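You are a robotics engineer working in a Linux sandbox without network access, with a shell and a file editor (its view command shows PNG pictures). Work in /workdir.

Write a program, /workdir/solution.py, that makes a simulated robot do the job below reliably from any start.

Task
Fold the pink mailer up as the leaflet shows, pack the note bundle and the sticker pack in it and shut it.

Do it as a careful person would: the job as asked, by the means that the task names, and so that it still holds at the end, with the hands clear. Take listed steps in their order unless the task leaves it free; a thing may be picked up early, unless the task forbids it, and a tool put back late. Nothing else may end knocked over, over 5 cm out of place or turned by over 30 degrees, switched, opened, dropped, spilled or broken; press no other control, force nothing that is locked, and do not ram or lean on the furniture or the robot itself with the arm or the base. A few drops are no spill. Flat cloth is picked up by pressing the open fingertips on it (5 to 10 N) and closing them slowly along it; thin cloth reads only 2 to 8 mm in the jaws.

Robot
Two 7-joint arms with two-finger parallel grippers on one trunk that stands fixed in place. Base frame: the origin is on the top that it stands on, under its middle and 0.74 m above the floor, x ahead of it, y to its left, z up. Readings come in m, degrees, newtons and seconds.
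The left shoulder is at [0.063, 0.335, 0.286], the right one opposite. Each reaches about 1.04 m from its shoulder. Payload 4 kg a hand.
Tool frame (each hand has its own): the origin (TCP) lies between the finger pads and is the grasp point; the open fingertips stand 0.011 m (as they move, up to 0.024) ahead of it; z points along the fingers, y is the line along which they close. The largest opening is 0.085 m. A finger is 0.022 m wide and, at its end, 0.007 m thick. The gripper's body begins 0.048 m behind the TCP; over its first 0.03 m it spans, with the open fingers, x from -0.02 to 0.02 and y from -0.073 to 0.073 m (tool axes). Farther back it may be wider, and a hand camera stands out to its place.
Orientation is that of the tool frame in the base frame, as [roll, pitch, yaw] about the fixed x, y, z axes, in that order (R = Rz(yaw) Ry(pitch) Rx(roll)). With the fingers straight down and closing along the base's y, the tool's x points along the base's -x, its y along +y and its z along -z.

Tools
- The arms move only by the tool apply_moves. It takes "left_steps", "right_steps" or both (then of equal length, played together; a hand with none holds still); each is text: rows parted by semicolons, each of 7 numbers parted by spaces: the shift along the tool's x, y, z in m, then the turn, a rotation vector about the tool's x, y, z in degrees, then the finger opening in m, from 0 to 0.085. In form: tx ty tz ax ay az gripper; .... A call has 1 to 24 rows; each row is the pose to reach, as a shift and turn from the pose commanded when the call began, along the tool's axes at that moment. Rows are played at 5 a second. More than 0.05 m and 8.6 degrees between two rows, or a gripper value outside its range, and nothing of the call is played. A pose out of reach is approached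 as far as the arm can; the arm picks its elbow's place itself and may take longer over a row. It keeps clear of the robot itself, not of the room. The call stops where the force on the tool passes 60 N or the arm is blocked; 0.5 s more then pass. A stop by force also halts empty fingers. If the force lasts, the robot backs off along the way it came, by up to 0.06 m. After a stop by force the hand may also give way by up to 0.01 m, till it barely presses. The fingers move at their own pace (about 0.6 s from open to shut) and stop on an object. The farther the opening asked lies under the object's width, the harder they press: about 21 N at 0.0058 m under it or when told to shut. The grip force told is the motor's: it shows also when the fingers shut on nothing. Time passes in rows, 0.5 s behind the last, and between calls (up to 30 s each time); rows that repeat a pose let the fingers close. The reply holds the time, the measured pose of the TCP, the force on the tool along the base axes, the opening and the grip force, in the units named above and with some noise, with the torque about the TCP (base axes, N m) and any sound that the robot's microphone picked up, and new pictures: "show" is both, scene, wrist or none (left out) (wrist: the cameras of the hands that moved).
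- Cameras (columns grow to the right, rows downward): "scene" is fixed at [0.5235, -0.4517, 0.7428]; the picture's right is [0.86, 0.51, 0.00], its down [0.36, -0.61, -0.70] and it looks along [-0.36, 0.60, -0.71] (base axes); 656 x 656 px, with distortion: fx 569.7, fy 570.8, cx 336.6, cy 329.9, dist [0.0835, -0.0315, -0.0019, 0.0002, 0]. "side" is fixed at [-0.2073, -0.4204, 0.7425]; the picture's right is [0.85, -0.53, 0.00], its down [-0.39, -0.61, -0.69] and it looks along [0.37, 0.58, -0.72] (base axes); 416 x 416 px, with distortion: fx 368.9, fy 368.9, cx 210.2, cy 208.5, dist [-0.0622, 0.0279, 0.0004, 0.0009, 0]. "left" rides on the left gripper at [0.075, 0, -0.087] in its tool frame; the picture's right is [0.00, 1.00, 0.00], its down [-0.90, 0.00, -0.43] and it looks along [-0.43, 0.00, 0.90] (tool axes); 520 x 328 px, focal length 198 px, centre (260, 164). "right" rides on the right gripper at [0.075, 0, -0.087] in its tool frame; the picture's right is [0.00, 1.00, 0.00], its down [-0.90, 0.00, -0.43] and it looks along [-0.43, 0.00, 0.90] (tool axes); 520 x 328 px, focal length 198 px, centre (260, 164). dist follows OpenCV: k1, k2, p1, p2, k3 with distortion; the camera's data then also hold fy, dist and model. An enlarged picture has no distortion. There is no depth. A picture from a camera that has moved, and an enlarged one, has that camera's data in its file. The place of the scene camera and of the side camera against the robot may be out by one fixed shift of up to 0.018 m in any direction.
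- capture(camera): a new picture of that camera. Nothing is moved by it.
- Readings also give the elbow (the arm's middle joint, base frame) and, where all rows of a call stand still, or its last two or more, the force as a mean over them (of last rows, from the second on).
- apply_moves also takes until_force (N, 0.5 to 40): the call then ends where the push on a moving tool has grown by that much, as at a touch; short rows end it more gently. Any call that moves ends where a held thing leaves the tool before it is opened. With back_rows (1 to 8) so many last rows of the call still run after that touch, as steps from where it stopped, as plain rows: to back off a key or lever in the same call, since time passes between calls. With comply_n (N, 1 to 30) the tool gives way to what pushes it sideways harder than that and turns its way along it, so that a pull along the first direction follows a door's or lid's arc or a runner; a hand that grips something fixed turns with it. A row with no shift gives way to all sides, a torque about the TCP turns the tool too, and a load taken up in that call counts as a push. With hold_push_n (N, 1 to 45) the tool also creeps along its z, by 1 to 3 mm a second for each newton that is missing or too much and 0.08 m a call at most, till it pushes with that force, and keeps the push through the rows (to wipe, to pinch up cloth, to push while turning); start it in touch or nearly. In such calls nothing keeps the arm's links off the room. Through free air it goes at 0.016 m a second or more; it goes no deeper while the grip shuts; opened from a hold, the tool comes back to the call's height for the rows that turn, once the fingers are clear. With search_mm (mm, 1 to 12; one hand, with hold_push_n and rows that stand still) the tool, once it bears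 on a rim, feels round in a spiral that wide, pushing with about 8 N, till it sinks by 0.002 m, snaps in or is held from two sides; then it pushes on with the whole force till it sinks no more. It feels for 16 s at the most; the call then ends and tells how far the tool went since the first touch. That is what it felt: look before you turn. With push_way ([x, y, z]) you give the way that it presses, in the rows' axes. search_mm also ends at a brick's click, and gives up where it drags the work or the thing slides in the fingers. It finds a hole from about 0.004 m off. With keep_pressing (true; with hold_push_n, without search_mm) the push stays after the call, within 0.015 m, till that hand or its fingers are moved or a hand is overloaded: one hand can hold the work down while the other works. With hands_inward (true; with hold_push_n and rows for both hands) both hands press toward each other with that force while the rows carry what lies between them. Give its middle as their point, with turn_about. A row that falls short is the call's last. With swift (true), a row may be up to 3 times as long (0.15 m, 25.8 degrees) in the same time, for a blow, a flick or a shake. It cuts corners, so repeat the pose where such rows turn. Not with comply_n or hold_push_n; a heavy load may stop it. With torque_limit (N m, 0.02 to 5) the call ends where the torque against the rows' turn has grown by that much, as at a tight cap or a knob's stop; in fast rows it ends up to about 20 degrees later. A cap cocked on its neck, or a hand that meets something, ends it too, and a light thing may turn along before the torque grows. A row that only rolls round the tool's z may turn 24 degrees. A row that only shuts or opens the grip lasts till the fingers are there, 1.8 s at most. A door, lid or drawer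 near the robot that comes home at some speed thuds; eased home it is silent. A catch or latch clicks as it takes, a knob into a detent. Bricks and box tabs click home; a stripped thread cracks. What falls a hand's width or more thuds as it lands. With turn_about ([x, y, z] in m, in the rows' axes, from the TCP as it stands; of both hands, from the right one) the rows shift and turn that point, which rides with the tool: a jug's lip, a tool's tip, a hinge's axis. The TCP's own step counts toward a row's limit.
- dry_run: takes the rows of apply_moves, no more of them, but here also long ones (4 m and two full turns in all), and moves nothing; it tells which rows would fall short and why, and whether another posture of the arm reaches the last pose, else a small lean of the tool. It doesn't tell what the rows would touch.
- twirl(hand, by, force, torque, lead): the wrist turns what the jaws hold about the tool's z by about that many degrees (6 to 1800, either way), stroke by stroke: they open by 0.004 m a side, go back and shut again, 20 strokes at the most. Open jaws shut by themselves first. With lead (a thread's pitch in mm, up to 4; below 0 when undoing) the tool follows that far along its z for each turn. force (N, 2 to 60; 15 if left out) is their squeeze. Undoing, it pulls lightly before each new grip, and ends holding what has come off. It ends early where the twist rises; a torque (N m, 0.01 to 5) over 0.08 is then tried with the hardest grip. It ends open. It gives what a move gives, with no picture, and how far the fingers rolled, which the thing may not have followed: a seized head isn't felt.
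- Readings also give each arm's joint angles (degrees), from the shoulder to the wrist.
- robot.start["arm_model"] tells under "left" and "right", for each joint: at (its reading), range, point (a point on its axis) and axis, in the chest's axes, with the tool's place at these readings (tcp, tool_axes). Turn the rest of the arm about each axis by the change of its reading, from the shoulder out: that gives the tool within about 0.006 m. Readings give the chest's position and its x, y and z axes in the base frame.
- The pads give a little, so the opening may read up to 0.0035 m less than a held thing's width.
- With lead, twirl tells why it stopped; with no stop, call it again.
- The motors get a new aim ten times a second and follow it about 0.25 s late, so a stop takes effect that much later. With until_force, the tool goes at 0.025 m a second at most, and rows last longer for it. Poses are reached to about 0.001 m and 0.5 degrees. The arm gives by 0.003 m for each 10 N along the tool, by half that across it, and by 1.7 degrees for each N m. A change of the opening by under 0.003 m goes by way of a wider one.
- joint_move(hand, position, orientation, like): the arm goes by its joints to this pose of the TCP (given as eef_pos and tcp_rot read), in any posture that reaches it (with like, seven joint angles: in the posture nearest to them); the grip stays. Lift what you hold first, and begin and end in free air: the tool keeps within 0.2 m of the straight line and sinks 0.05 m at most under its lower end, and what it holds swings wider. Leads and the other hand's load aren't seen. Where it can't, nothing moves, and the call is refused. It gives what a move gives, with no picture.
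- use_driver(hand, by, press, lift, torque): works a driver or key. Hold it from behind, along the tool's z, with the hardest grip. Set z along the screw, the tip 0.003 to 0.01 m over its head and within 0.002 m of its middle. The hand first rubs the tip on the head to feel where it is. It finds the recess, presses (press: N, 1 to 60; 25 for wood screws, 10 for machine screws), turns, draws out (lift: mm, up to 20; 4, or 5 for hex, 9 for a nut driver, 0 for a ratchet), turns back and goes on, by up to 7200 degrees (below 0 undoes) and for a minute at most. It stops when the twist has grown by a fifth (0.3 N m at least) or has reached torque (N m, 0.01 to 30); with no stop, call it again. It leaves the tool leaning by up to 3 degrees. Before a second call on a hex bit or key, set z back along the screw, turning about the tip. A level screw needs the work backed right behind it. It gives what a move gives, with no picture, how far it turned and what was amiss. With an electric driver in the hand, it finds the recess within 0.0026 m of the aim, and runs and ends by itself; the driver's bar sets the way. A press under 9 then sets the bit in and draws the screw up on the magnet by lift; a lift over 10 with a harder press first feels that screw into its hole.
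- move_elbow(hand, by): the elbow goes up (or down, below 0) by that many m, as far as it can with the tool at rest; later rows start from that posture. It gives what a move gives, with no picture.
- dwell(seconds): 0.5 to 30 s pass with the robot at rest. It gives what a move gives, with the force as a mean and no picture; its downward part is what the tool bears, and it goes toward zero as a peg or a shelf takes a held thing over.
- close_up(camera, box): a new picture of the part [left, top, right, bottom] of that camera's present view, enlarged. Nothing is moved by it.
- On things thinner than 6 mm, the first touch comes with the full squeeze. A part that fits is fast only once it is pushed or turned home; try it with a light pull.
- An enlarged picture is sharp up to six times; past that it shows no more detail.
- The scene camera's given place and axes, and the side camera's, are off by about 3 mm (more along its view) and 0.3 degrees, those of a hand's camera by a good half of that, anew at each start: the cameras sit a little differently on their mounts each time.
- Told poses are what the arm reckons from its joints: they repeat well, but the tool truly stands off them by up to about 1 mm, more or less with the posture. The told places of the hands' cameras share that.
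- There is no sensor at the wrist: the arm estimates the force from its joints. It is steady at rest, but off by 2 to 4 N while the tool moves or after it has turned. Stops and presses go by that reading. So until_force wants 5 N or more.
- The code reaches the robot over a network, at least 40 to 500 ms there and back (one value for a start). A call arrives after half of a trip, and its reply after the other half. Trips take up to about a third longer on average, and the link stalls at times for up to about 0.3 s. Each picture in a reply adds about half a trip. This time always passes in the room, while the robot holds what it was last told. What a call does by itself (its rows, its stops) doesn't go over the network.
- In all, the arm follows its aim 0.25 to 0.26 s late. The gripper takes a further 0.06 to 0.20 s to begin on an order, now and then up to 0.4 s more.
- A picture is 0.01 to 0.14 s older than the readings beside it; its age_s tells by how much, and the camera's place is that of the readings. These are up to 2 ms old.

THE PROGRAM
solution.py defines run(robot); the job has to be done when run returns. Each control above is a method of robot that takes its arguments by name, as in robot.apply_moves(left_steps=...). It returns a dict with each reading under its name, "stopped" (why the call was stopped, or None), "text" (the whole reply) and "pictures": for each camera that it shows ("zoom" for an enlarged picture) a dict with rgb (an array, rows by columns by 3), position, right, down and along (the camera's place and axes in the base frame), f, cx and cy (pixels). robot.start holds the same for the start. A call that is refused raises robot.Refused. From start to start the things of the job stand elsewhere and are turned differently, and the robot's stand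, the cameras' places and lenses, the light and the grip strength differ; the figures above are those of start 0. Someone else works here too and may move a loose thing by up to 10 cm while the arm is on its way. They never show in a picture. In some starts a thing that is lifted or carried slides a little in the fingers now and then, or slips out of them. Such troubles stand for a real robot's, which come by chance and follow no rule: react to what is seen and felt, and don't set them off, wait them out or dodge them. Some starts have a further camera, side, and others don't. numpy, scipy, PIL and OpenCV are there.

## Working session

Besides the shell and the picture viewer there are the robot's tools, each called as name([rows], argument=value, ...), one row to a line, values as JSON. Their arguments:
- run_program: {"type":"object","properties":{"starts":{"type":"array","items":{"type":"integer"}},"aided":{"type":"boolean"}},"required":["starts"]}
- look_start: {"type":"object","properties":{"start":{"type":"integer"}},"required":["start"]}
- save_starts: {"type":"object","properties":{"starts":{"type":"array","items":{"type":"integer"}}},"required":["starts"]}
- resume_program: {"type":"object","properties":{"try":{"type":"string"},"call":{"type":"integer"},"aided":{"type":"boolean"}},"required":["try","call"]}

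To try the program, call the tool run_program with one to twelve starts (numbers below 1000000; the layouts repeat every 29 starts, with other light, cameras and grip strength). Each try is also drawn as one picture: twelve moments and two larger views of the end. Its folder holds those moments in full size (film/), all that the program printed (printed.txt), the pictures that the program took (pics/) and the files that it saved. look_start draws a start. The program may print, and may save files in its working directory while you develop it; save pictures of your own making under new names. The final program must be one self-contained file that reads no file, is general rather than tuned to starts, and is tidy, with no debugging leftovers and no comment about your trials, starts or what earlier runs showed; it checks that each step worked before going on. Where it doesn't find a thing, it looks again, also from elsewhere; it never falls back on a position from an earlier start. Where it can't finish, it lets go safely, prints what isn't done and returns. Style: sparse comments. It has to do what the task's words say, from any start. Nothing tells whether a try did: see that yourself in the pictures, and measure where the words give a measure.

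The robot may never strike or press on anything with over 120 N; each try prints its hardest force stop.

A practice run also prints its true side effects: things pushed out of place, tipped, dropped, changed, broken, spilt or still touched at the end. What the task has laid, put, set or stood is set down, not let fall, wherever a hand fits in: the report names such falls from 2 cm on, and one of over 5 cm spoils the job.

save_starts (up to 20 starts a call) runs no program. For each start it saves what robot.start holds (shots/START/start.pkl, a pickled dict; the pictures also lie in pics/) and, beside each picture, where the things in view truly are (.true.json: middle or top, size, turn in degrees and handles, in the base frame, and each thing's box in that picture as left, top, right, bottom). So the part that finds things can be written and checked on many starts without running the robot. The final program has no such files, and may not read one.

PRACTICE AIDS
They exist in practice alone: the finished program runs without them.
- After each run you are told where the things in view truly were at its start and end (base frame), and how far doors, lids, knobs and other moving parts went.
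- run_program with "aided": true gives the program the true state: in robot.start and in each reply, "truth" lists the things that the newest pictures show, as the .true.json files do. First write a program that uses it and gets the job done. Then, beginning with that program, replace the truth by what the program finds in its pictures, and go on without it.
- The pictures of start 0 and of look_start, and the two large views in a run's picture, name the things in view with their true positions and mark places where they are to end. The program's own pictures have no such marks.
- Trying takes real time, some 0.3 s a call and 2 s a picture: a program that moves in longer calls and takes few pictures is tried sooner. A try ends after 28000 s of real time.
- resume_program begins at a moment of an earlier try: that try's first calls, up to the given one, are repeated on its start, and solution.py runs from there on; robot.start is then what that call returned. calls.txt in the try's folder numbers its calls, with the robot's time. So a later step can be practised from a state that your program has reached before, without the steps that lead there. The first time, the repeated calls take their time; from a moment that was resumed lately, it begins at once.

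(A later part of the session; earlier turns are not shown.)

```bash
cd /workdir && cat src/50_sight.py
```

```text
# ---------------------------------------------------------------- seeing

CELL = 3
GRID = np.stack(np.meshgrid(np.arange(-150, 510, CELL), np.arange(-600, 600, CELL), [0], indexing='ij'), -1)[:, :, 0] * MM
FRINGE = {'pink': 0.55, 'white': 0.4, 'blue': 0.0}
MOUNT_DOUBT = {'left': (1.7, 0.17), 'right': (1.7, 0.17), 'scene': (10, 0.35)}


def sample(image, pixels):
    if not pixels.size:
        return np.zeros(pixels.shape[:-1])
    pixels = pixels.astype(np.float32)
    return cv2.remap(image.astype(np.float32), pixels.reshape(len(pixels), -1, 2), None, cv2.INTER_LINEAR).reshape(pixels.shape[:-1])


def remounted(position, axes, mount):
    return position + axes @ mount[:3] * MM, axes @ cv2.Rodrigues(np.radians(mount[3:]))[0]


class View:
    """A picture sorted into colours, with the parts that the robot hides left out."""

    def __init__(self, camera, picture, body, mount):
        self.camera = camera
        self.shape = picture['rgb'].shape[:2]
        self.focal = np.array([picture['f'], picture.get('fy', picture['f'])])
        self.centre = np.array([picture['cx'], picture['cy']]) - 0.5
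        self.told = np.array(picture['position']), np.array([picture[axis] for axis in ('right', 'down', 'along')]).T
        self.seat(mount)
        rgb = picture['rgb'].astype(np.float32)
        if picture.get('dist') is not None:
            rgb = cv2.undistort(rgb, np.vstack([np.c_[np.diag(self.focal), self.centre], Z]), np.array(picture['dist']))
        r, g, b = cv2.split(cv2.GaussianBlur(rgb, (0, 0), 0.6) + 8)
        red, blue = np.log(r / g), np.log(b / g)
        green = (red < -0.07) & (blue < -0.06)
        pink = (red > np.interp(r, (150, 245), (0.15, 0.02))) & (blue > -0.06 - 0.2 * red) & (r > g + 4 + 8 * (r < 80))
        self.clear = ~self._behind(body) | green & (red < -0.12) & (g > 75) | pink & (red > 0.18) & (r > 120)
        self.colours = {
            'green': green, 'pink': pink, 'ground': green | pink, 'card': np.select([pink, g < 36, green], [1, 0, -1], -0.4),
            'table': green & (g > 50),
            'white': (np.abs(red) < 0.1) & (np.abs(blue) < 0.13) & (g > 130) & ~green,
            'blue': (blue > 0.1) & (red < -0.03), 'ochre': (red > 0) & (blue < -0.13)}
        self.contrast = {'pink': r - g, 'blue': b - np.maximum(r, g), 'white': np.minimum(r, g) - 2 * np.abs(r - g)}

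    def seat(self, mount):
        self.position, self.axes = remounted(*self.told, mount)

    def hide(self, faces):
        if faces:
            self.clear = self.clear & (self.silhouette(faces) == 0)

    def _behind(self, balls):
        height, width = self.shape
        pixels = np.stack(np.meshgrid(np.arange(1.5, width, 4), np.arange(1.5, height, 4)), -1)
        rays = np.dstack([(pixels - self.centre) / self.focal, np.ones(pixels.shape[:2])])
        to = (balls[:, :3] - self.position) @ self.axes
        squared = (to ** 2).sum(1) - (balls[:, 3] + 0.004) ** 2
        hit = rays @ to[squared > 0].T > np.sqrt(squared[squared > 0]) * np.linalg.norm(rays, axis=2, keepdims=True)
        return cv2.resize(hit.any(2).astype(np.float32), (width, height)) > 0.1

    def project(self, points, mount=np.zeros(6)):
        """The points' pixels, and how many pixels a mm spans there (0 behind the camera)."""
        position, axes = remounted(self.position, self.axes, mount)
        local = (points - position) @ axes
        depth = np.maximum(local[..., 2:], 0.015)
        return local[..., :2] / depth * self.focal + self.centre, (self.focal[0] * MM / depth * (depth > 0.015))[..., 0]

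    def silhouette(self, faces):
        mask = np.zeros(self.shape, np.uint8)
        pixels, scale = self.project(np.vstack(faces))
        cuts = np.cumsum([len(face) for face in faces[:-1]])
        for corners, ahead in zip(np.split(np.round(pixels * 8).astype(np.int32), cuts), np.split(scale > 0, cuts)):
            if ahead.sum() > 2:
                cv2.fillPoly(mask, [corners[ahead]], 1, shift=3)
        return mask

    def outline(self, faces):
        """The numbers of those of the faces' points that show on their outline, and the outward normals there."""
        pixels, scale = self.project(np.vstack(faces))
        ahead, behind = (self.project(np.vstack([np.roll(face, step, 0) for face in faces]))[0] for step in (1, -1))
        normals = (ahead - behind)[:, ::-1] * (1, -1)
        normals /= np.linalg.norm(normals, axis=1, keepdims=True) + 1e-9
        mask = self.silhouette(faces)
        way = sample(mask, pixels - 2.5 * normals) - sample(mask, pixels + 2.5 * normals)
        shown = np.minimum(sample(self.clear, pixels - 2.5 * normals), sample(self.clear, pixels + 6 * normals)) > 0.5
        numbers = np.flatnonzero((np.abs(way) > 0.8) & (scale > 0) & shown)
        return numbers, (normals * np.sign(way)[:, None])[numbers]

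    def edges(self, faces, colour, reach):
        """Those points of the outline that have the colour's edge within reach (mm), their normals and that edge."""
        numbers, normals = self.outline(faces)
        points = np.vstack(faces)[numbers]
        pixels, scale = self.project(points)
        fringe = FRINGE[colour] * (1 + scale * (points[:, 2] < 0.005))[:, None] * normals
        along = np.linspace(-1, 1, 41)
        line = pixels[:, None] + normals[:, None] * ((1.5 + reach * scale)[:, None] * along)[..., None]

        def at(image, shift):
            return sample(image, line + (fringe + shift * normals)[:, None])

        drop = at(self.contrast[colour], -1) - at(self.contrast[colour], 1)
        ends = np.minimum(at(self.colours[colour], -2.5), at(self.clear & ~self.colours[colour], 2.5)) > 0.5
        peak = (drop >= np.roll(drop, 1, 1)) & (drop >= np.roll(drop, -1, 1)) & (np.abs(along) < 1) & (drop > 10)
        merit = ends * peak * drop * (1 - 0.6 * along ** 2)
        found = np.flatnonzero(merit.max(1) > 0)
        return numbers[found], normals[found], line[found, merit[found].argmax(1)]


def fit(views, faces_of, guess, doubt, colour, mount_doubt=0.3):
    """Move a model's outline onto a colour's edges; gives its values and by how much each camera seems to be off."""
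    size = len(guess)
    start = np.r_[guess, np.zeros(6 * len(MOUNT_DOUBT))]
    doubt = np.r_[doubt, mount_doubt * np.repeat(list(MOUNT_DOUBT.values()), 3)]

    def unpack(x):
        values = start + x * doubt
        return values[:size], dict(zip(MOUNT_DOUBT, values[size:].reshape(-1, 6)))

    def errors(x):
        values, mounts = unpack(x)
        points, result = np.vstack(faces_of(values)), []
        for view, (found, normals, targets) in zip(views, edges):
            pixels, scale = view.project(points[found], mounts[view.camera])
            result.append(((pixels - targets) * normals).sum(1) / np.hypot(0.6, scale))
        return np.concatenate(result)

    x = np.zeros(len(start))
    for reach in (14, 10, 7, 4, 3, 2):
        edges = [view.edges(faces_of(unpack(x)[0]), colour, reach) for view in views]
        error = errors(x)
        slopes = np.array([errors(x + 0.002 * step) - error for step in np.eye(len(x))]).T / 0.002
        change = np.zeros(len(x))
        for _ in range(4):
            weighted = slopes.T / (reach ** 2 / 4 + (error + slopes @ change) ** 2)
            change = -np.linalg.solve(weighted @ slopes + np.eye(len(x)), weighted @ error + x)
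        x += change
    return unpack(x)


def from_above(views, colour, height):
    """How much of a colour the views show over each cell of the table at this height (mm), and where they show anything."""
    total, weight = np.zeros((2, *GRID.shape[:2]))
    for view in views:
        pixels, scale = view.project(GRID + Z * height * MM)
        total += scale ** 2 * sample(view.colours[colour] * view.clear, pixels)
        weight += scale ** 2 * sample(view.clear, pixels)
    return (total / (weight + 0.005)).astype(np.float32), weight > 0.02


def cells(points):
    index = np.round((points[:, :2] - GRID[0, 0, :2]) / (CELL * MM)).astype(int)
    return tuple(np.clip(index, 0, np.array(GRID.shape[:2]) - 1).T)


def around(place, radius):
    return np.linalg.norm(GRID[..., :2] - place[:2], axis=2) < radius


def scan(views, pattern, yaws, bonus=0):
    """The place where a pattern, a list of colours with their points, fits best, and how well (up to 1)."""
    layers = [[(from_above(views, colour, points[levels == level, 2].mean())[0], points[levels == level], len(points))
               for level in np.unique(levels)] for colour, points in pattern for levels in [points[:, 2] // 12]]

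    def agreement(image, points, count):
        offsets = np.round(points @ rot(Z, yaw).T / CELL).astype(int)[:, :2]
        half = np.abs(offsets).max(0)
        kernel = np.zeros(2 * half + 1, np.float32)
        np.add.at(kernel, tuple((offsets + half).T), 1 / count)
        return cv2.filter2D(image, -1, kernel, borderType=cv2.BORDER_CONSTANT)

    places = []
    for yaw in yaws:
        parts = [sum(agreement(*layer) for layer in part) for part in layers]
        merit = (np.mean(parts, 0) + np.min(parts, 0)) / 2 + bonus
        places.append((merit.max(), Frame(*GRID[np.unravel_index(merit.argmax(), merit.shape)][:2], yaw)))
    return max(places)


def patch(x0, x1, y0, y1):
    return np.array(list(product(np.linspace(x0, x1, 7), np.linspace(y0, y1, 7), [ITEM_HEIGHT])))


def item_pattern(name):
    x, y = np.array(ITEMS[name]) / 2
    rim = ('ground', np.vstack([patch(-x, x, s * (y + 5), s * (y + 12)) for s in (1, -1)]
                               + [patch(s * (x + 5), s * (x + 12), -y, y) for s in (1, -1)]))
    if name == 'note bundle':
        return [*(('white', patch(s * 17, s * 40, -21, 21)) for s in (1, -1)), ('ochre', patch(-9, 9, -21, 21)), rim]
    return [*(('blue', patch(s * 12, s * 28, -20, 20)) for s in (1, -1)), rim]


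def find_item(views, name, likely=None):
    """The item's place, or None; less evidence will do near its likely place."""
    pattern = item_pattern(name)
    colour = pattern[0][0]
    merit, place = scan(views, pattern, range(0, 180, 10), 0.15 * around(likely, 0.04) if likely else 0)
    fits = [Frame(*fit(views, lambda values: item_faces(name, Frame(*values)), place.within(0, 0, turn), (0.008, 0.008, 15), colour)[0])
            for turn in (0, 45, 90, 135)]
    share, place = max((support(views, item_faces(name, place), colour), place) for place in fits)
    return place if merit + 0.4 * share > 0.84 else None


def may_lie_at(views, name, place):
    """Whether the views show the item's colours at this place, as far as they show it at all."""
    hits, shown = np.sum([[layer[cells(place.at(points))].sum() for layer in from_above(views, colour, ITEM_HEIGHT)]
                          for colour, points in item_pattern(name)[:-1]], 0)
    return hits >= 0.4 * (shown - 20)


def cover(views, frame, angles, colour='card'):
    """The area (square mm, summed over the views) of a colour within this mailer's outline."""
    faces, total = card_faces(frame, angles), 0.0
    for view in views:
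        span = max(np.linalg.norm(view.position - frame.at((0, 0, 0))), 0.15) / MM / view.focal[0]
        total += span ** 2 * view.colours[colour][(view.silhouette(faces) > 0) & view.clear].sum()
    return total


def support(views, faces, colour):
    """The share of an outline that lies on the colour's edge."""
    return sum(len(view.edges(faces, colour, 1.5)[0]) for view in views) / (sum(len(view.outline(faces)[0]) for view in views) + 10)


def fit_mailer(views, frame, angles, doubts, mount_doubt=0.3):
    def unpack(values):
        return Frame(*values[:3]), {**angles, **dict(zip(doubts, values[3:]))}

    values, mounts = fit(views, lambda values: card_faces(*unpack(values)), [*frame, *(angles.get(name, 0) for name in doubts)],
                         [0.02, 0.02, 8, *doubts.values()], 'pink', mount_doubt)
    return (*unpack(values), mounts)


def settle(views, frame, angles, doubts):
    """Fit the mailer, try the doubtful creases all through their range, and fit it again."""
    frame = fit_mailer(views, frame, angles, doubts)[0]
    angles, guess = dict(angles), angles
    for name in 2 * [name for name in PANELS if doubts.get(name, 0) > 10]:
        def merit(angle):
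            return cover(views, frame, {**angles, name: angle}) - 25 * min(abs(angle - guess.get(name, 0)), 25)

        angles[name] = max([guess.get(name, 0), *range(-48 if name == 'lid' else 0, 105, 8)], key=merit)
    frame, angles, _ = fit_mailer(views, frame, angles, doubts)
    return cover(views, frame, angles), frame, angles


def find_mailer(views, angles, yaws, bonus=0):
    return scan(views, [('card', card_balls(TABLE, angles)[:, :3] / MM)], yaws, bonus)[1]


def calibrate(views, frame):
    """How each camera truly sits on its mount, from where the views show the flat blank."""
    mounts = {camera: np.zeros(6) for camera in MOUNT_DOUBT}
    fixed = [view for view in views if view.camera == 'scene']
    shift = (frame.at((0, 0, 0)) - find_mailer(fixed, {}, [frame.yaw]).at((0, 0, 0))) / MM
    if np.linalg.norm(shift) < 60:
        mounts['scene'][:2] = (shift @ fixed[0].axes)[:2]
    for view in fixed:
        view.seat(mounts['scene'])
    return {camera: mounts[camera] + mount for camera, mount in fit_mailer(views, frame, {}, {}, 1)[2].items()}


class Tracker:
    """Where the mailer and the items are, and how far each crease is folded."""

    def __init__(self):
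        self.mounts = {camera: np.zeros(6) for camera in MOUNT_DOUBT}
        self.frame = None
        self.angles = {}
        self.before = {}
        self.locked = set()
        self.items = {}
        self.handled = None
        self.packed = {}
        self.bare = None

    def angle(self, name):
        return self.angles.get(name, 0.0)

    def gape(self):
        return 180 - self.angle('back') - self.angle('lid')

    def flap_edge(self):
        return on_panel(placements(self.angles)['flap'], (0, 272.5))

    def missing(self):
        return [name for name in ITEMS if name not in self.items and name not in self.packed]

    def expect(self, angles):
        """Note where some creases should now stand; the next look weighs that against where they stood before."""
        self.before = {**{name: self.angle(name) for name in angles}, **self.before}
        self.angles.update(angles)

    def is_bare(self, name, spot):
        x, y = np.array(ITEMS[name]) / 2 + (12, 25)
        return self.bare[cells(spot.at(patch(-x, x, -y, y)))].mean() > 0.95

    def discover(self, views):
        """Find the flat blank, set the cameras by it and map the bare table."""
        near = [view for view in views if view.camera != 'scene']
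        frame = fit_mailer(near, find_mailer(near, {}, range(-180, 180, 5)), {}, {}, 1)[0]
        if support(near, card_faces(frame, {}), 'pink') < 0.58:
            return False
        self.frame, self.mounts = frame, calibrate(views, frame)
        for view in views:
            view.seat(self.mounts[view.camera])
        self.track(views)
        self.bare = (from_above(views, 'ground', 0)[0] > 0.6).astype(np.uint8)
        for balls, radius in [(card_balls(frame, {}), 3)] + [(item_balls(*item), 8) for item in self.items.items()]:
            for row, column in zip(*cells(balls)):
                cv2.circle(self.bare, (int(column), int(row)), radius, 1, -1)
        return True

    def track(self, views):
        """Bring the mailer and the items up to date; tells whether the mailer was seen."""
        seen = self._track_mailer(views)
        self._track_items([copy(view) for view in views])
        self.handled = None
        return seen

    def _track_mailer(self, views):
        def settled(places):
            fits = [settle(views, place, angles, doubts) for place, angles in zip(places, states)]
            return best_of((area - 800 * rank, frame, angles) for rank, (area, frame, angles) in enumerate(fits))

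        doubts = {name: 20 if name in self.before else 3 for name in self.angles if name not in self.locked}
        states = [self.angles] + [{**self.angles, **self.before}] * bool(self.before)
        best = settled([self.frame] * 2)
        if support(views, card_faces(*best[1:]), 'pink') < 0.72:
            yaws = self.frame.yaw + np.linspace(-1, 1, 45) * (70 if self.locked else 130)
            best = best_of([best, settled([find_mailer(views, angles, yaws, around(self.frame, 0.22)) for angles in states])])
        _, frame, angles = best
        bared = cover(views, self.frame, angles, 'table') - cover(views, frame, angles, 'table')
        if support(views, card_faces(frame, angles), 'pink') < 0.45 or frame.offset(self.frame) > 8 and bared < 300:
            return False
        self.frame, self.angles, self.before = frame, angles, {}
        return True

    def _track_items(self, views):
        tall = [face[face[:, 2] > 0.019] for face in card_faces(self.frame, self.angles)]
        for view in views:
            view.hide([face for face in tall if len(face) > 2])
        for name in ITEMS.keys() - self.packed:
            place = self.items.pop(name, None)
            if not place or name == self.handled or not may_lie_at(views, name, place):
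                place = find_item(views, name, place)
            if place and self.locked and (np.abs(self.frame.local(item_balls(name, place)[:, :3])) < (78, 52, 20)).all():
                self.packed[name] = Frame(*self.frame.local((*place[:2], 0))[:2], place.yaw - self.frame.yaw)
            elif place:
                self.items[name] = place
```

```bash
cd /workdir && cat src/10_math.py src/30_card.py src/dev.py exp/a1.py; cat tmp/sum.sh tmp/lg.sh
```

```text
import re
from contextlib import suppress
from copy import copy
from functools import partial
from itertools import permutations, product
from typing import NamedTuple

import cv2
import numpy as np
from scipy.spatial.distance import cdist
from scipy.spatial.transform import Rotation

HANDS = ('left', 'right')
OTHER = {'left': 'right', 'right': 'left'}
SIGN = {'left': 1, 'right': -1}
X, Y, Z = np.eye(3)
MM = 0.001


class Trouble(Exception):
    """An attempt at a step went wrong."""


class OutOfReach(Trouble):
    """A hand cannot get to where it is wanted."""


class Stuck(Exception):
    """The job cannot go on."""


def unit(v):
    v = np.asarray(v, float)
    return v / np.linalg.norm(v)


def cos(deg):
    return np.cos(np.radians(deg))


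def sin(deg):
    return np.sin(np.radians(deg))


def wrap(deg):
    return (np.asarray(deg) + 180) % 360 - 180


def heading(v):
    return float(np.degrees(np.arctan2(v[1], v[0])))


def rot(axis, deg):
    x, y, z = unit(axis)
    k = np.array([[0, -z, y], [z, 0, -x], [-y, x, 0]])
    return np.eye(3) + sin(deg) * k + (1 - cos(deg)) * k @ k


def upright(azimuth, lean=(0, 0)):
    """Tool axes with the fingers down, the camera toward azimuth and the wrist leaning by so many degrees in x, y."""
    c, s = cos(azimuth), sin(azimuth)
    R = np.array([[c, s, 0], [s, -c, 0], [0, 0, -1.0]])
    angle = np.hypot(*lean)
    return rot([-lean[1], lean[0], 0], angle) @ R if angle > 1e-6 else R


def azimuth_and_lean(R):
    up = -R[:, 2]
    lean = up[:2] / (np.hypot(*up[:2]) + 1e-12) * np.degrees(np.arccos(np.clip(up[2], -1, 1)))
    return -heading(upright(0, lean).T @ R[:, 0]), lean


def tip_ahead(width):
    """How far the fingertips stand ahead of the TCP at this opening."""
    return float(np.sqrt(0.0571 ** 2 - (width / 2 - 0.0053) ** 2) - 0.0326)


class Pose(NamedTuple):
    p: np.ndarray
    R: np.ndarray
    width: float

    @property
    def tip(self):
        return self.p + self.R[:, 2] * tip_ahead(self.width)

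    def shifted(self, by):
        return self._replace(p=self.p + by)

    def raised(self, mm):
        return self.shifted(Z * mm * MM)

    def backed(self, mm):
        return self.shifted(-self.R[:, 2] * mm * MM)

    def opened(self, mm):
        return self._replace(width=mm * MM)

    def pressing(self, newtons):
        """The aim at which the arm's give makes it press straight down with this force."""
        return self.shifted(self.R @ (np.array([0.15, 0.15, 0.3]) * MM * (self.R.T @ -Z) * newtons))


class Frame(NamedTuple):
    """A place on the table. Points in it are given in mm."""
    x: float
    y: float
    yaw: float

    def at(self, points):
        return np.asarray(points, float) * MM @ rot(Z, self.yaw).T + [self.x, self.y, 0]

    def local(self, points):
        return (np.asarray(points) - [self.x, self.y, 0]) @ rot(Z, self.yaw) / MM

    def within(self, x, y, yaw):
        return Frame(*self.at((x, y, 0))[:2], self.yaw + yaw)

    def offset(self, other, radius=150):
        """How far, in mm, points at this radius may lie from their places in the other frame."""
        return np.hypot(self.x - other.x, self.y - other.y) / MM + radius * np.radians(abs(wrap(self.yaw - other.yaw)))

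    def pose(self, tip, azimuth, lean=(0, 0), width=0):
        R = rot(Z, self.yaw) @ upright(azimuth, lean)
        return Pose(self.at(tip) - R[:, 2] * tip_ahead(width * MM), R, width * MM)


TABLE = Frame(0, 0, 0)


# ---------------------------------------------------------------- the mailer
# Its frame: x along the front wall, y toward the lid, mm. A side is +1 or -1, the sign of x.

THICK = 1.6
SIDES = ((-1, 'left'), (1, 'right'))


class Panel(NamedTuple):
    parent: object
    outward: tuple
    hinge: float
    outline: np.ndarray


def _panels():
    def both(half):
        return np.array(half + [(-x, y) for x, y in reversed(half)], float)

    notch = [(10 * cos(a), -112.3 + 10 * sin(a)) for a in (0, 35, 70)]
    corner = [(53 + 20 * cos(a), 253.5 + 20 * sin(a)) for a in (0, 30, 60, 90)]
    panels = {
        'base': Panel(None, (0, 0), 0, both([(85.7, -56), (85.7, 56)])),
        'front': Panel('base', (0, -1), 56, both([(83.5, -56), (83.5, -112.3)] + notch)),
        'back': Panel('base', (0, 1), 56, both([(83.5, 56), (83.5, 112.9)])),
        'lid': Panel('back', (0, 1), 112.9, both([(77.5, 112.9), (77.5, 222.4)])),
        'flap': Panel('lid', (0, 1), 222.4, both([(73.3, 222.4)] + corner))}
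    ear = np.array([(83.5, 57), (131, 57), (135, 61), (135, 95.5), (110, 109.3), (83.5, 111.3)])
    wing = np.array([(77.5, 114), (90, 117), (100, 123), (110, 134), (126, 161), (126, 199), (77.5, 217)])
    for s in (1, -1):
        def across(half):
            return both([(y, x) for x, y in half])[:, ::-1] * [s, 1]

        panels['front ear', s] = Panel('front', (s, 0), 83.5, ear * [s, -1])
        panels['back ear', s] = Panel('back', (s, 0), 83.5, ear * [s, 1])
        panels['wing', s] = Panel('lid', (s, 0), 77.5, wing * [s, 1])
        panels['outer', s] = Panel('base', (s, 0), 85.7, across([(85.7, 56.3), (142.8, 56.3)]))
        panels['rim', s] = Panel(('outer', s), (s, 0), 142.8, across([(142.8, 54), (147.6, 54)]))
        panels['inner', s] = Panel(('rim', s), (s, 0), 147.6, across([(147.6, 53.5), (203.2, 50.5)]))
    return panels


PANELS = _panels()


def placements(angles):
    """For each panel, the turn and shift that take it from the flat blank to where these crease angles put it."""
    placed = {'base': (np.eye(3), Z * THICK / 2)}
    for name, panel in PANELS.items():
        if panel.parent:
            out = np.array([*panel.outward, 0.0])
            turn = rot([out[1], -out[0], 0], angles.get(name, 0.0))
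            R, t = placed[panel.parent]
            placed[name] = (R @ turn, t + R @ (out - turn @ out) * panel.hinge)
    return placed


def on_panel(placement, points):
    R, t = placement
    return np.asarray(points, float) @ R[:, :2].T + t


def beads(corners, step):
    """Points along the sides of a polygon."""
    return np.vstack([np.linspace(a, b, int(np.linalg.norm(b - a) / step) + 1, endpoint=False)
                      for a, b in zip(corners, np.roll(corners, -1, 0))])


def _dots(outline, step=12.0):
    low, high = outline.min(0), outline.max(0)
    grid = product(np.arange(low[0] + step, high[0], step), np.arange(low[1] + step, high[1], step))
    return np.vstack([beads(outline, step)] + [p for p in grid if cv2.pointPolygonTest(outline.astype(np.float32), p, False) > 0])


DOTS = {name: _dots(panel.outline) for name, panel in PANELS.items()}
BEADS = {name: beads(panel.outline, 5) for name, panel in PANELS.items()}


def card_faces(frame, angles):
    turn, shift = rot(Z, frame.yaw).T * MM, frame.at((0, 0, 0))
    return [on_panel(placement, BEADS[name]) @ turn + shift for name, placement in placements(angles).items()]


def card_balls(frame, angles, names=PANELS):
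    placed = placements(angles)
    points = frame.at(np.vstack([on_panel(placed[name], DOTS[name]) for name in names]))
    return np.c_[points, np.full(len(points), 0.001)]


ITEMS = {'note bundle': (86, 49), 'sticker pack': (60, 44)}
ITEM_HEIGHT = 17


def item_balls(name, place):
    x, y = np.array(ITEMS[name]) / 2 - 7
    points = place.at([(*p, ITEM_HEIGHT / 2) for p in product(np.linspace(-x, x, 5), (-y, 0, y))])
    return np.c_[points, np.full(len(points), 0.009)]


def item_faces(name, place):
    low = np.array([(1, 1, 0), (-1, 1, 0), (-1, -1, 0), (1, -1, 0)]) * (*ITEMS[name], 0) / 2
    top = low + Z * ITEM_HEIGHT
    return [place.at(beads(np.array(face), 4)) for face in [top] + [(low[i - 1], low[i], top[i], top[i - 1]) for i in range(4)]]


np.set_printoptions(precision=4,suppress=True,linewidth=200)
import pickle
N0=0; FINE=0
LOG=open('log.txt','w')
def log(*a):
    print(*a,file=LOG); LOG.flush()
_print=print
def print(*a,file=None):
    _print(*a,file=LOG)
NAMES={'front wall':'front','back wall':'back','lid':'lid','tuck flap':'flap'}
for _s,_w in ((1,'right'),(-1,'left')):
    for _a,_b in (('front ear','front ear'),('back ear','back ear'),('lid wing','wing'),('outer wall','outer'),('wall top','rim'),('inner wall','inner')): NAMES[_w+' '+_a]=(_b,_s)
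def short(k): return k if isinstance(k,str) else ''.join(w[0] for w in k[0].split())+'-+'[k[1]>0]
class Spy:
    def __init__(s,robot):
        s.r=robot; s.start=robot.start; s.Refused=robot.Refused; s.T={}; s.pics={}; s.n=0; s.cams=dict(robot.start.get('pictures') or {}); s.note(robot.start)
    def note(s,r):
        s.now={t['name'].replace('pink mailer ',''):t for t in r.get('truth',[])}; s.T.update(s.now); return r
    def __getattr__(s,k):
        def f(**kw):
            r=s.note(getattr(s.r,k)(**kw)); s.n+=1
            if k=='capture': s.pics.update(r['pictures'])
            if k=='apply_moves':
                extra=[l for l in r['text'].split('\n') if l and not l.startswith(('left_','right_','chest','time_s','left joints allow','right joints allow','stops so far'))]
                if extra: log('   >>',s.n,extra)
            return r
        return f
    def frame(s):
        t=s.T['pink mailer']; f=Frame(*t['centre'][:2],t['yaw']); ang=s.angles(); pl=placements(ang); A=[(0,0)]; B=[t['centre'][:2]]
        for n,t in s.now.items():
            if n in NAMES and 'ear' not in n and 'wing' not in n:
                p=PANELS[NAMES[n]]
                if p.parent=='base' or abs(pl[p.parent][0][2,2]-1)<1e-3 and t['pivot'][2]<0.004: A.append(np.array(p.outward)*p.hinge*MM); B.append(t['pivot'][:2])
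        if len(A)<3: return f
        A=np.array(A)@[1,1j]; B=np.array(B)@[1,1j]; r=((B-B.mean())*np.conj(A-A.mean())).sum(); r/=abs(r); c=B.mean()-r*A.mean()
        return Frame(c.real,c.imag,np.degrees(np.angle(r)))
    def items(s): return {k:Frame(*s.T[k]['centre'][:2],s.T[k]['yaw']) for k in ITEMS if k in s.T}
    def angles(s): return {NAMES[n]:t['now'] for n,t in s.T.items() if n in NAMES}
class DevJob(Job):
    def __init__(s,robot):
        s.spy=Spy(robot); super().__init__(s.spy); s.cam='scene'
    def zoom(s,cam,at,size):
        if cam in HANDS:
            p,R,_=s.arms.measured(cam); A=R@CAMERA_AXES; c=dict(position=p+R@CAMERA_AT,right=A[:,0],down=A[:,1],along=A[:,2],f=197.8,cx=260,cy=164); W,H=520,328
        else:
            if cam not in s.spy.cams: s.spy.cams[cam]=s.spy.capture(camera=cam)['pictures'][cam]
            c=s.spy.cams[cam]; H,W=c['rgb'].shape[:2]
        d=np.array(at)-c['position']; z=d@c['along']; u=c['f']*(d@c['right'])/z+c['cx']; v=c['f']*(d@c['down'])/z+c['cy']; r=c['f']*size/z
        s.spy.close_up(camera=cam,box=[int(max(0,u-r)),int(max(0,v-r)),int(min(W,u+r)),int(min(H,v+r))])
    def truth(s):
        s.frame=s.spy.frame(); s.angles={k:v for k,v in s.spy.angles().items() if abs(v)>3}; s.items=s.spy.items()
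        for side in (1,-1):
            if s.angle(('outer',side))>80: s.locked.update(side_wall(side))
        for k,p in list(s.items.items()):
            q=s.frame.local((p.x,p.y,0))
            if abs(q[0])<80 and abs(q[1])<50: s.packed[k]=Frame(*q[:2],p.yaw-s.frame.yaw); del s.items[k]
    def views(s):
        s.spy.pics={}; V=super().views(); s.call=s.spy.n+N0-3
        rec=dict(tag='/'.join(f.function for f in __import__('inspect').stack(0)[1:5]),call=s.call,frame=s.frame and tuple(s.frame),angles=dict(s.angles),unsure=dict(s.before),locked=set(s.locked),handled=s.handled,packed=list(s.packed),mounts=s.mounts,items={k:tuple(v) for k,v in s.items.items()},hands={h:tuple(s.arms.measured(h)) for h in HANDS},pics={k:dict(c,rgb=cv2.imencode('.png',c['rgb'])[1]) for k,c in s.spy.pics.items()})
        if s.spy.T: rec.update(T=dict(s.spy.T),tframe=tuple(s.spy.frame()),tangles=s.spy.angles(),titems={k:tuple(v) for k,v in s.spy.items().items()})
        pickle.dump(rec,open('look%03d.pkl'%s.call,'wb')); return V
    def track(s,V):
        b=dict(s.before); ok=super().track(V); sp=support(V,card_faces(s.frame,s.angles),'pink')
        if not s.spy.T:
            log(s.call,'SEE',ok,np.round(s.frame,3),'%.2f'%sp,*['%s=%.0f'%(short(n),s.angle(n)) for n in b],s.missing()); return ok
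        T=s.spy.angles(); t=s.spy.frame(); TI=s.spy.items()
        E=lambda f,t,m=360: np.r_[t.local((f.x,f.y,0))[:2],(f.yaw-t.yaw+m/2)%m-m/2]
        I=' '.join(k[0]+('in' if k in s.packed else str(E(s.items[k],TI[k],180).round().astype(int)) if k in s.items else 'LOST')+('(tilt%s)'%s.spy.T[k]['tilt'] if s.spy.T.get(k,{}).get('tilt',0)>3 else '') for k in ITEMS)
        log(s.call,'SEE' if ok else 'UNSEEN','(%.0f %.0f %.0f)'%(t.x*1e3,t.y*1e3,t.yaw),E(s.frame,t).round(1),'%.2f'%sp,*['%s%s=%.0f(%.0f)'%('*'*(n in b),short(n),s.angle(n),T[n]) for n in T if abs(s.angle(n)-T[n])>(20 if 'ear' in n[0] else 7) or n in b and n in('lid','flap')],I if I!=getattr(s,'lastI',0) else ''); s.lastI=I
        return ok
    def attempt(s,what,*a):
        log('==',what,'t%.0f'%s.arms.reading['time_s']); super().attempt(what,*a)
    def check(s,tag,pic=0,at=(0,30,60),size=0.17):
        if not s.spy.T: return
        if pic: s.zoom(s.cam if pic==1 else pic,s.spy.frame().at(at),size)
        f=s.spy.frame(); a=s.arms; HIDE=lambda n,t: abs(t.get('now',0))<1.5 or (abs(t['now']-90)<6.5 and any(w in n for w in ('ear','outer','inner','wall top'))); m=s.spy.T['pink mailer']
        log(s.spy.n+N0,tag,'t%.0f'%a.reading['time_s'],*[f"{h[0]}{np.round(f.local(a.measured(h).tip)).astype(int)} F{np.round(a.force(h)@rot(Z,f.yaw)).astype(int)} w{a.reading[h+'_width']*1000:.1f}" for h in HANDS],'(%.0f %.0f %.1f z%.0f t%s)'%(f.x*1000,f.y*1000,f.yaw,m['centre'][2]*1000,m['tilt']),' '.join(('%s=%.1f' if FINE else '%s=%.0f')%(short(NAMES.get(n,n)),t['now']) for n,t in sorted(s.spy.now.items()) if not HIDE(n,t)))
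    def joints(s): log('   J',*[np.round(s.arms.reading[h+'_joint angles']).astype(int) for h in HANDS])
    def travel(s,goals,*a,**k):
        super().travel(goals,*a,**k)
def run(robot):
    import traceback
    try: main(DevJob(robot))
    except Exception: log(traceback.format_exc()[-900:])
def A(j,s=1,tag=''):
    a=j.spy.angles(); f=j.spy.frame(); h=HANDS[s<0]; m=j.arms.measured(h)
    log(j.spy.n+N0,tag,f.local(m.tip).round().astype(int),'w%.0f'%(m.width*1e3),'g%.0f'%j.arms.reading[h+'_finger_force'],(j.arms.force(h)@rot(Z,f.yaw)).round().astype(int),' '.join('%s=%.0f'%(short(k),a[k]) for k in ['front','back']+[(n,s) for n in ('front ear','back ear','outer','rim','inner')]),'(%.1f %.1f %.1f)'%(f.x*1e3,f.y*1e3,f.yaw))
def B(j,h,keys,tag=''):
    a=j.spy.angles(); f=j.spy.frame(); m=j.arms.measured(h)
    log(j.spy.n+N0,tag,f.local(m.tip).round(1),(j.arms.force(h)@rot(Z,f.yaw)).round().astype(int),' '.join('%s=%.0f'%(short(k),a[k]) for k in keys),'(%.1f %.1f %.1f)'%(f.x*1e3,f.y*1e3,f.yaw))
def resume(j):
    for c in ('left','right','scene'): j.spy.capture(camera=c)
    j.truth()
def TAB(j,s=1,tag=''):
    a=j.spy.angles(); f=j.spy.frame(); h=HANDS[s<0]; m=j.arms.measured(h); t=on_panel(placements(a)['inner',s],(s*203.2,0))
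    log(j.spy.n+N0,tag,f.local(m.tip).round(1),'w%.1f'%(m.width*1e3),(j.arms.force(h)@rot(Z,f.yaw)).round().astype(int),' '.join('%s=%.1f'%(short(k),a.get(k,-1)) for k in ['front','back']+[(n,s) for n in ('front ear','back ear','outer','rim','inner')]),'tab %.1f %.2f'%(abs(t[0]),t[2]),'(%.1f %.1f %.1f)'%(f.x*1e3,f.y*1e3,f.yaw))
def main(j):
    try: j.work(); log('DONE')
    except Stuck as e: j.let_go(); log('Stuck',e)
    j.check('end')
#!/bin/bash
# one line of steps per try, plus troubles
for R in /workdir/runs/$1*; do echo "## $(basename $R): $(grep '^==' $R/log.txt | sed -E 's/ t[0-9]+$//; s/== //; s/ the / /g; s/([a-z]{1,3})[a-z]*/\1/g' | awk '{printf "%s%s ",$1,toupper(substr($2,1,1))}') latches $(grep -c ' latch ' $R/log.txt)"; grep -E 'While|Stuck|DONE|Trace|Error|UNSEEN|LOST|thud|tilt' $R/log.txt | sed -E 's/\[ +/[/g; s/  +/ /g' | cut -c1-${W:-170} | uniq | head -${N:-8}; done
#!/bin/bash
# lg.sh runprefix [grep pattern]
for R in /workdir/runs/$1*; do echo "## $(basename $R)"; cat $R/log.txt | sed -E 's/ w0.0//g; s/ w85.[0-9]//g; s/ z1 t0//; s/\[ +/[/g; s/  +/ /g; /LOOK/s/ l\[.*\] \(/ (/; s/; the commanded pose is now the measured one//' | grep -E "${2:-.}" | cut -c1-${W:-230}; done
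```

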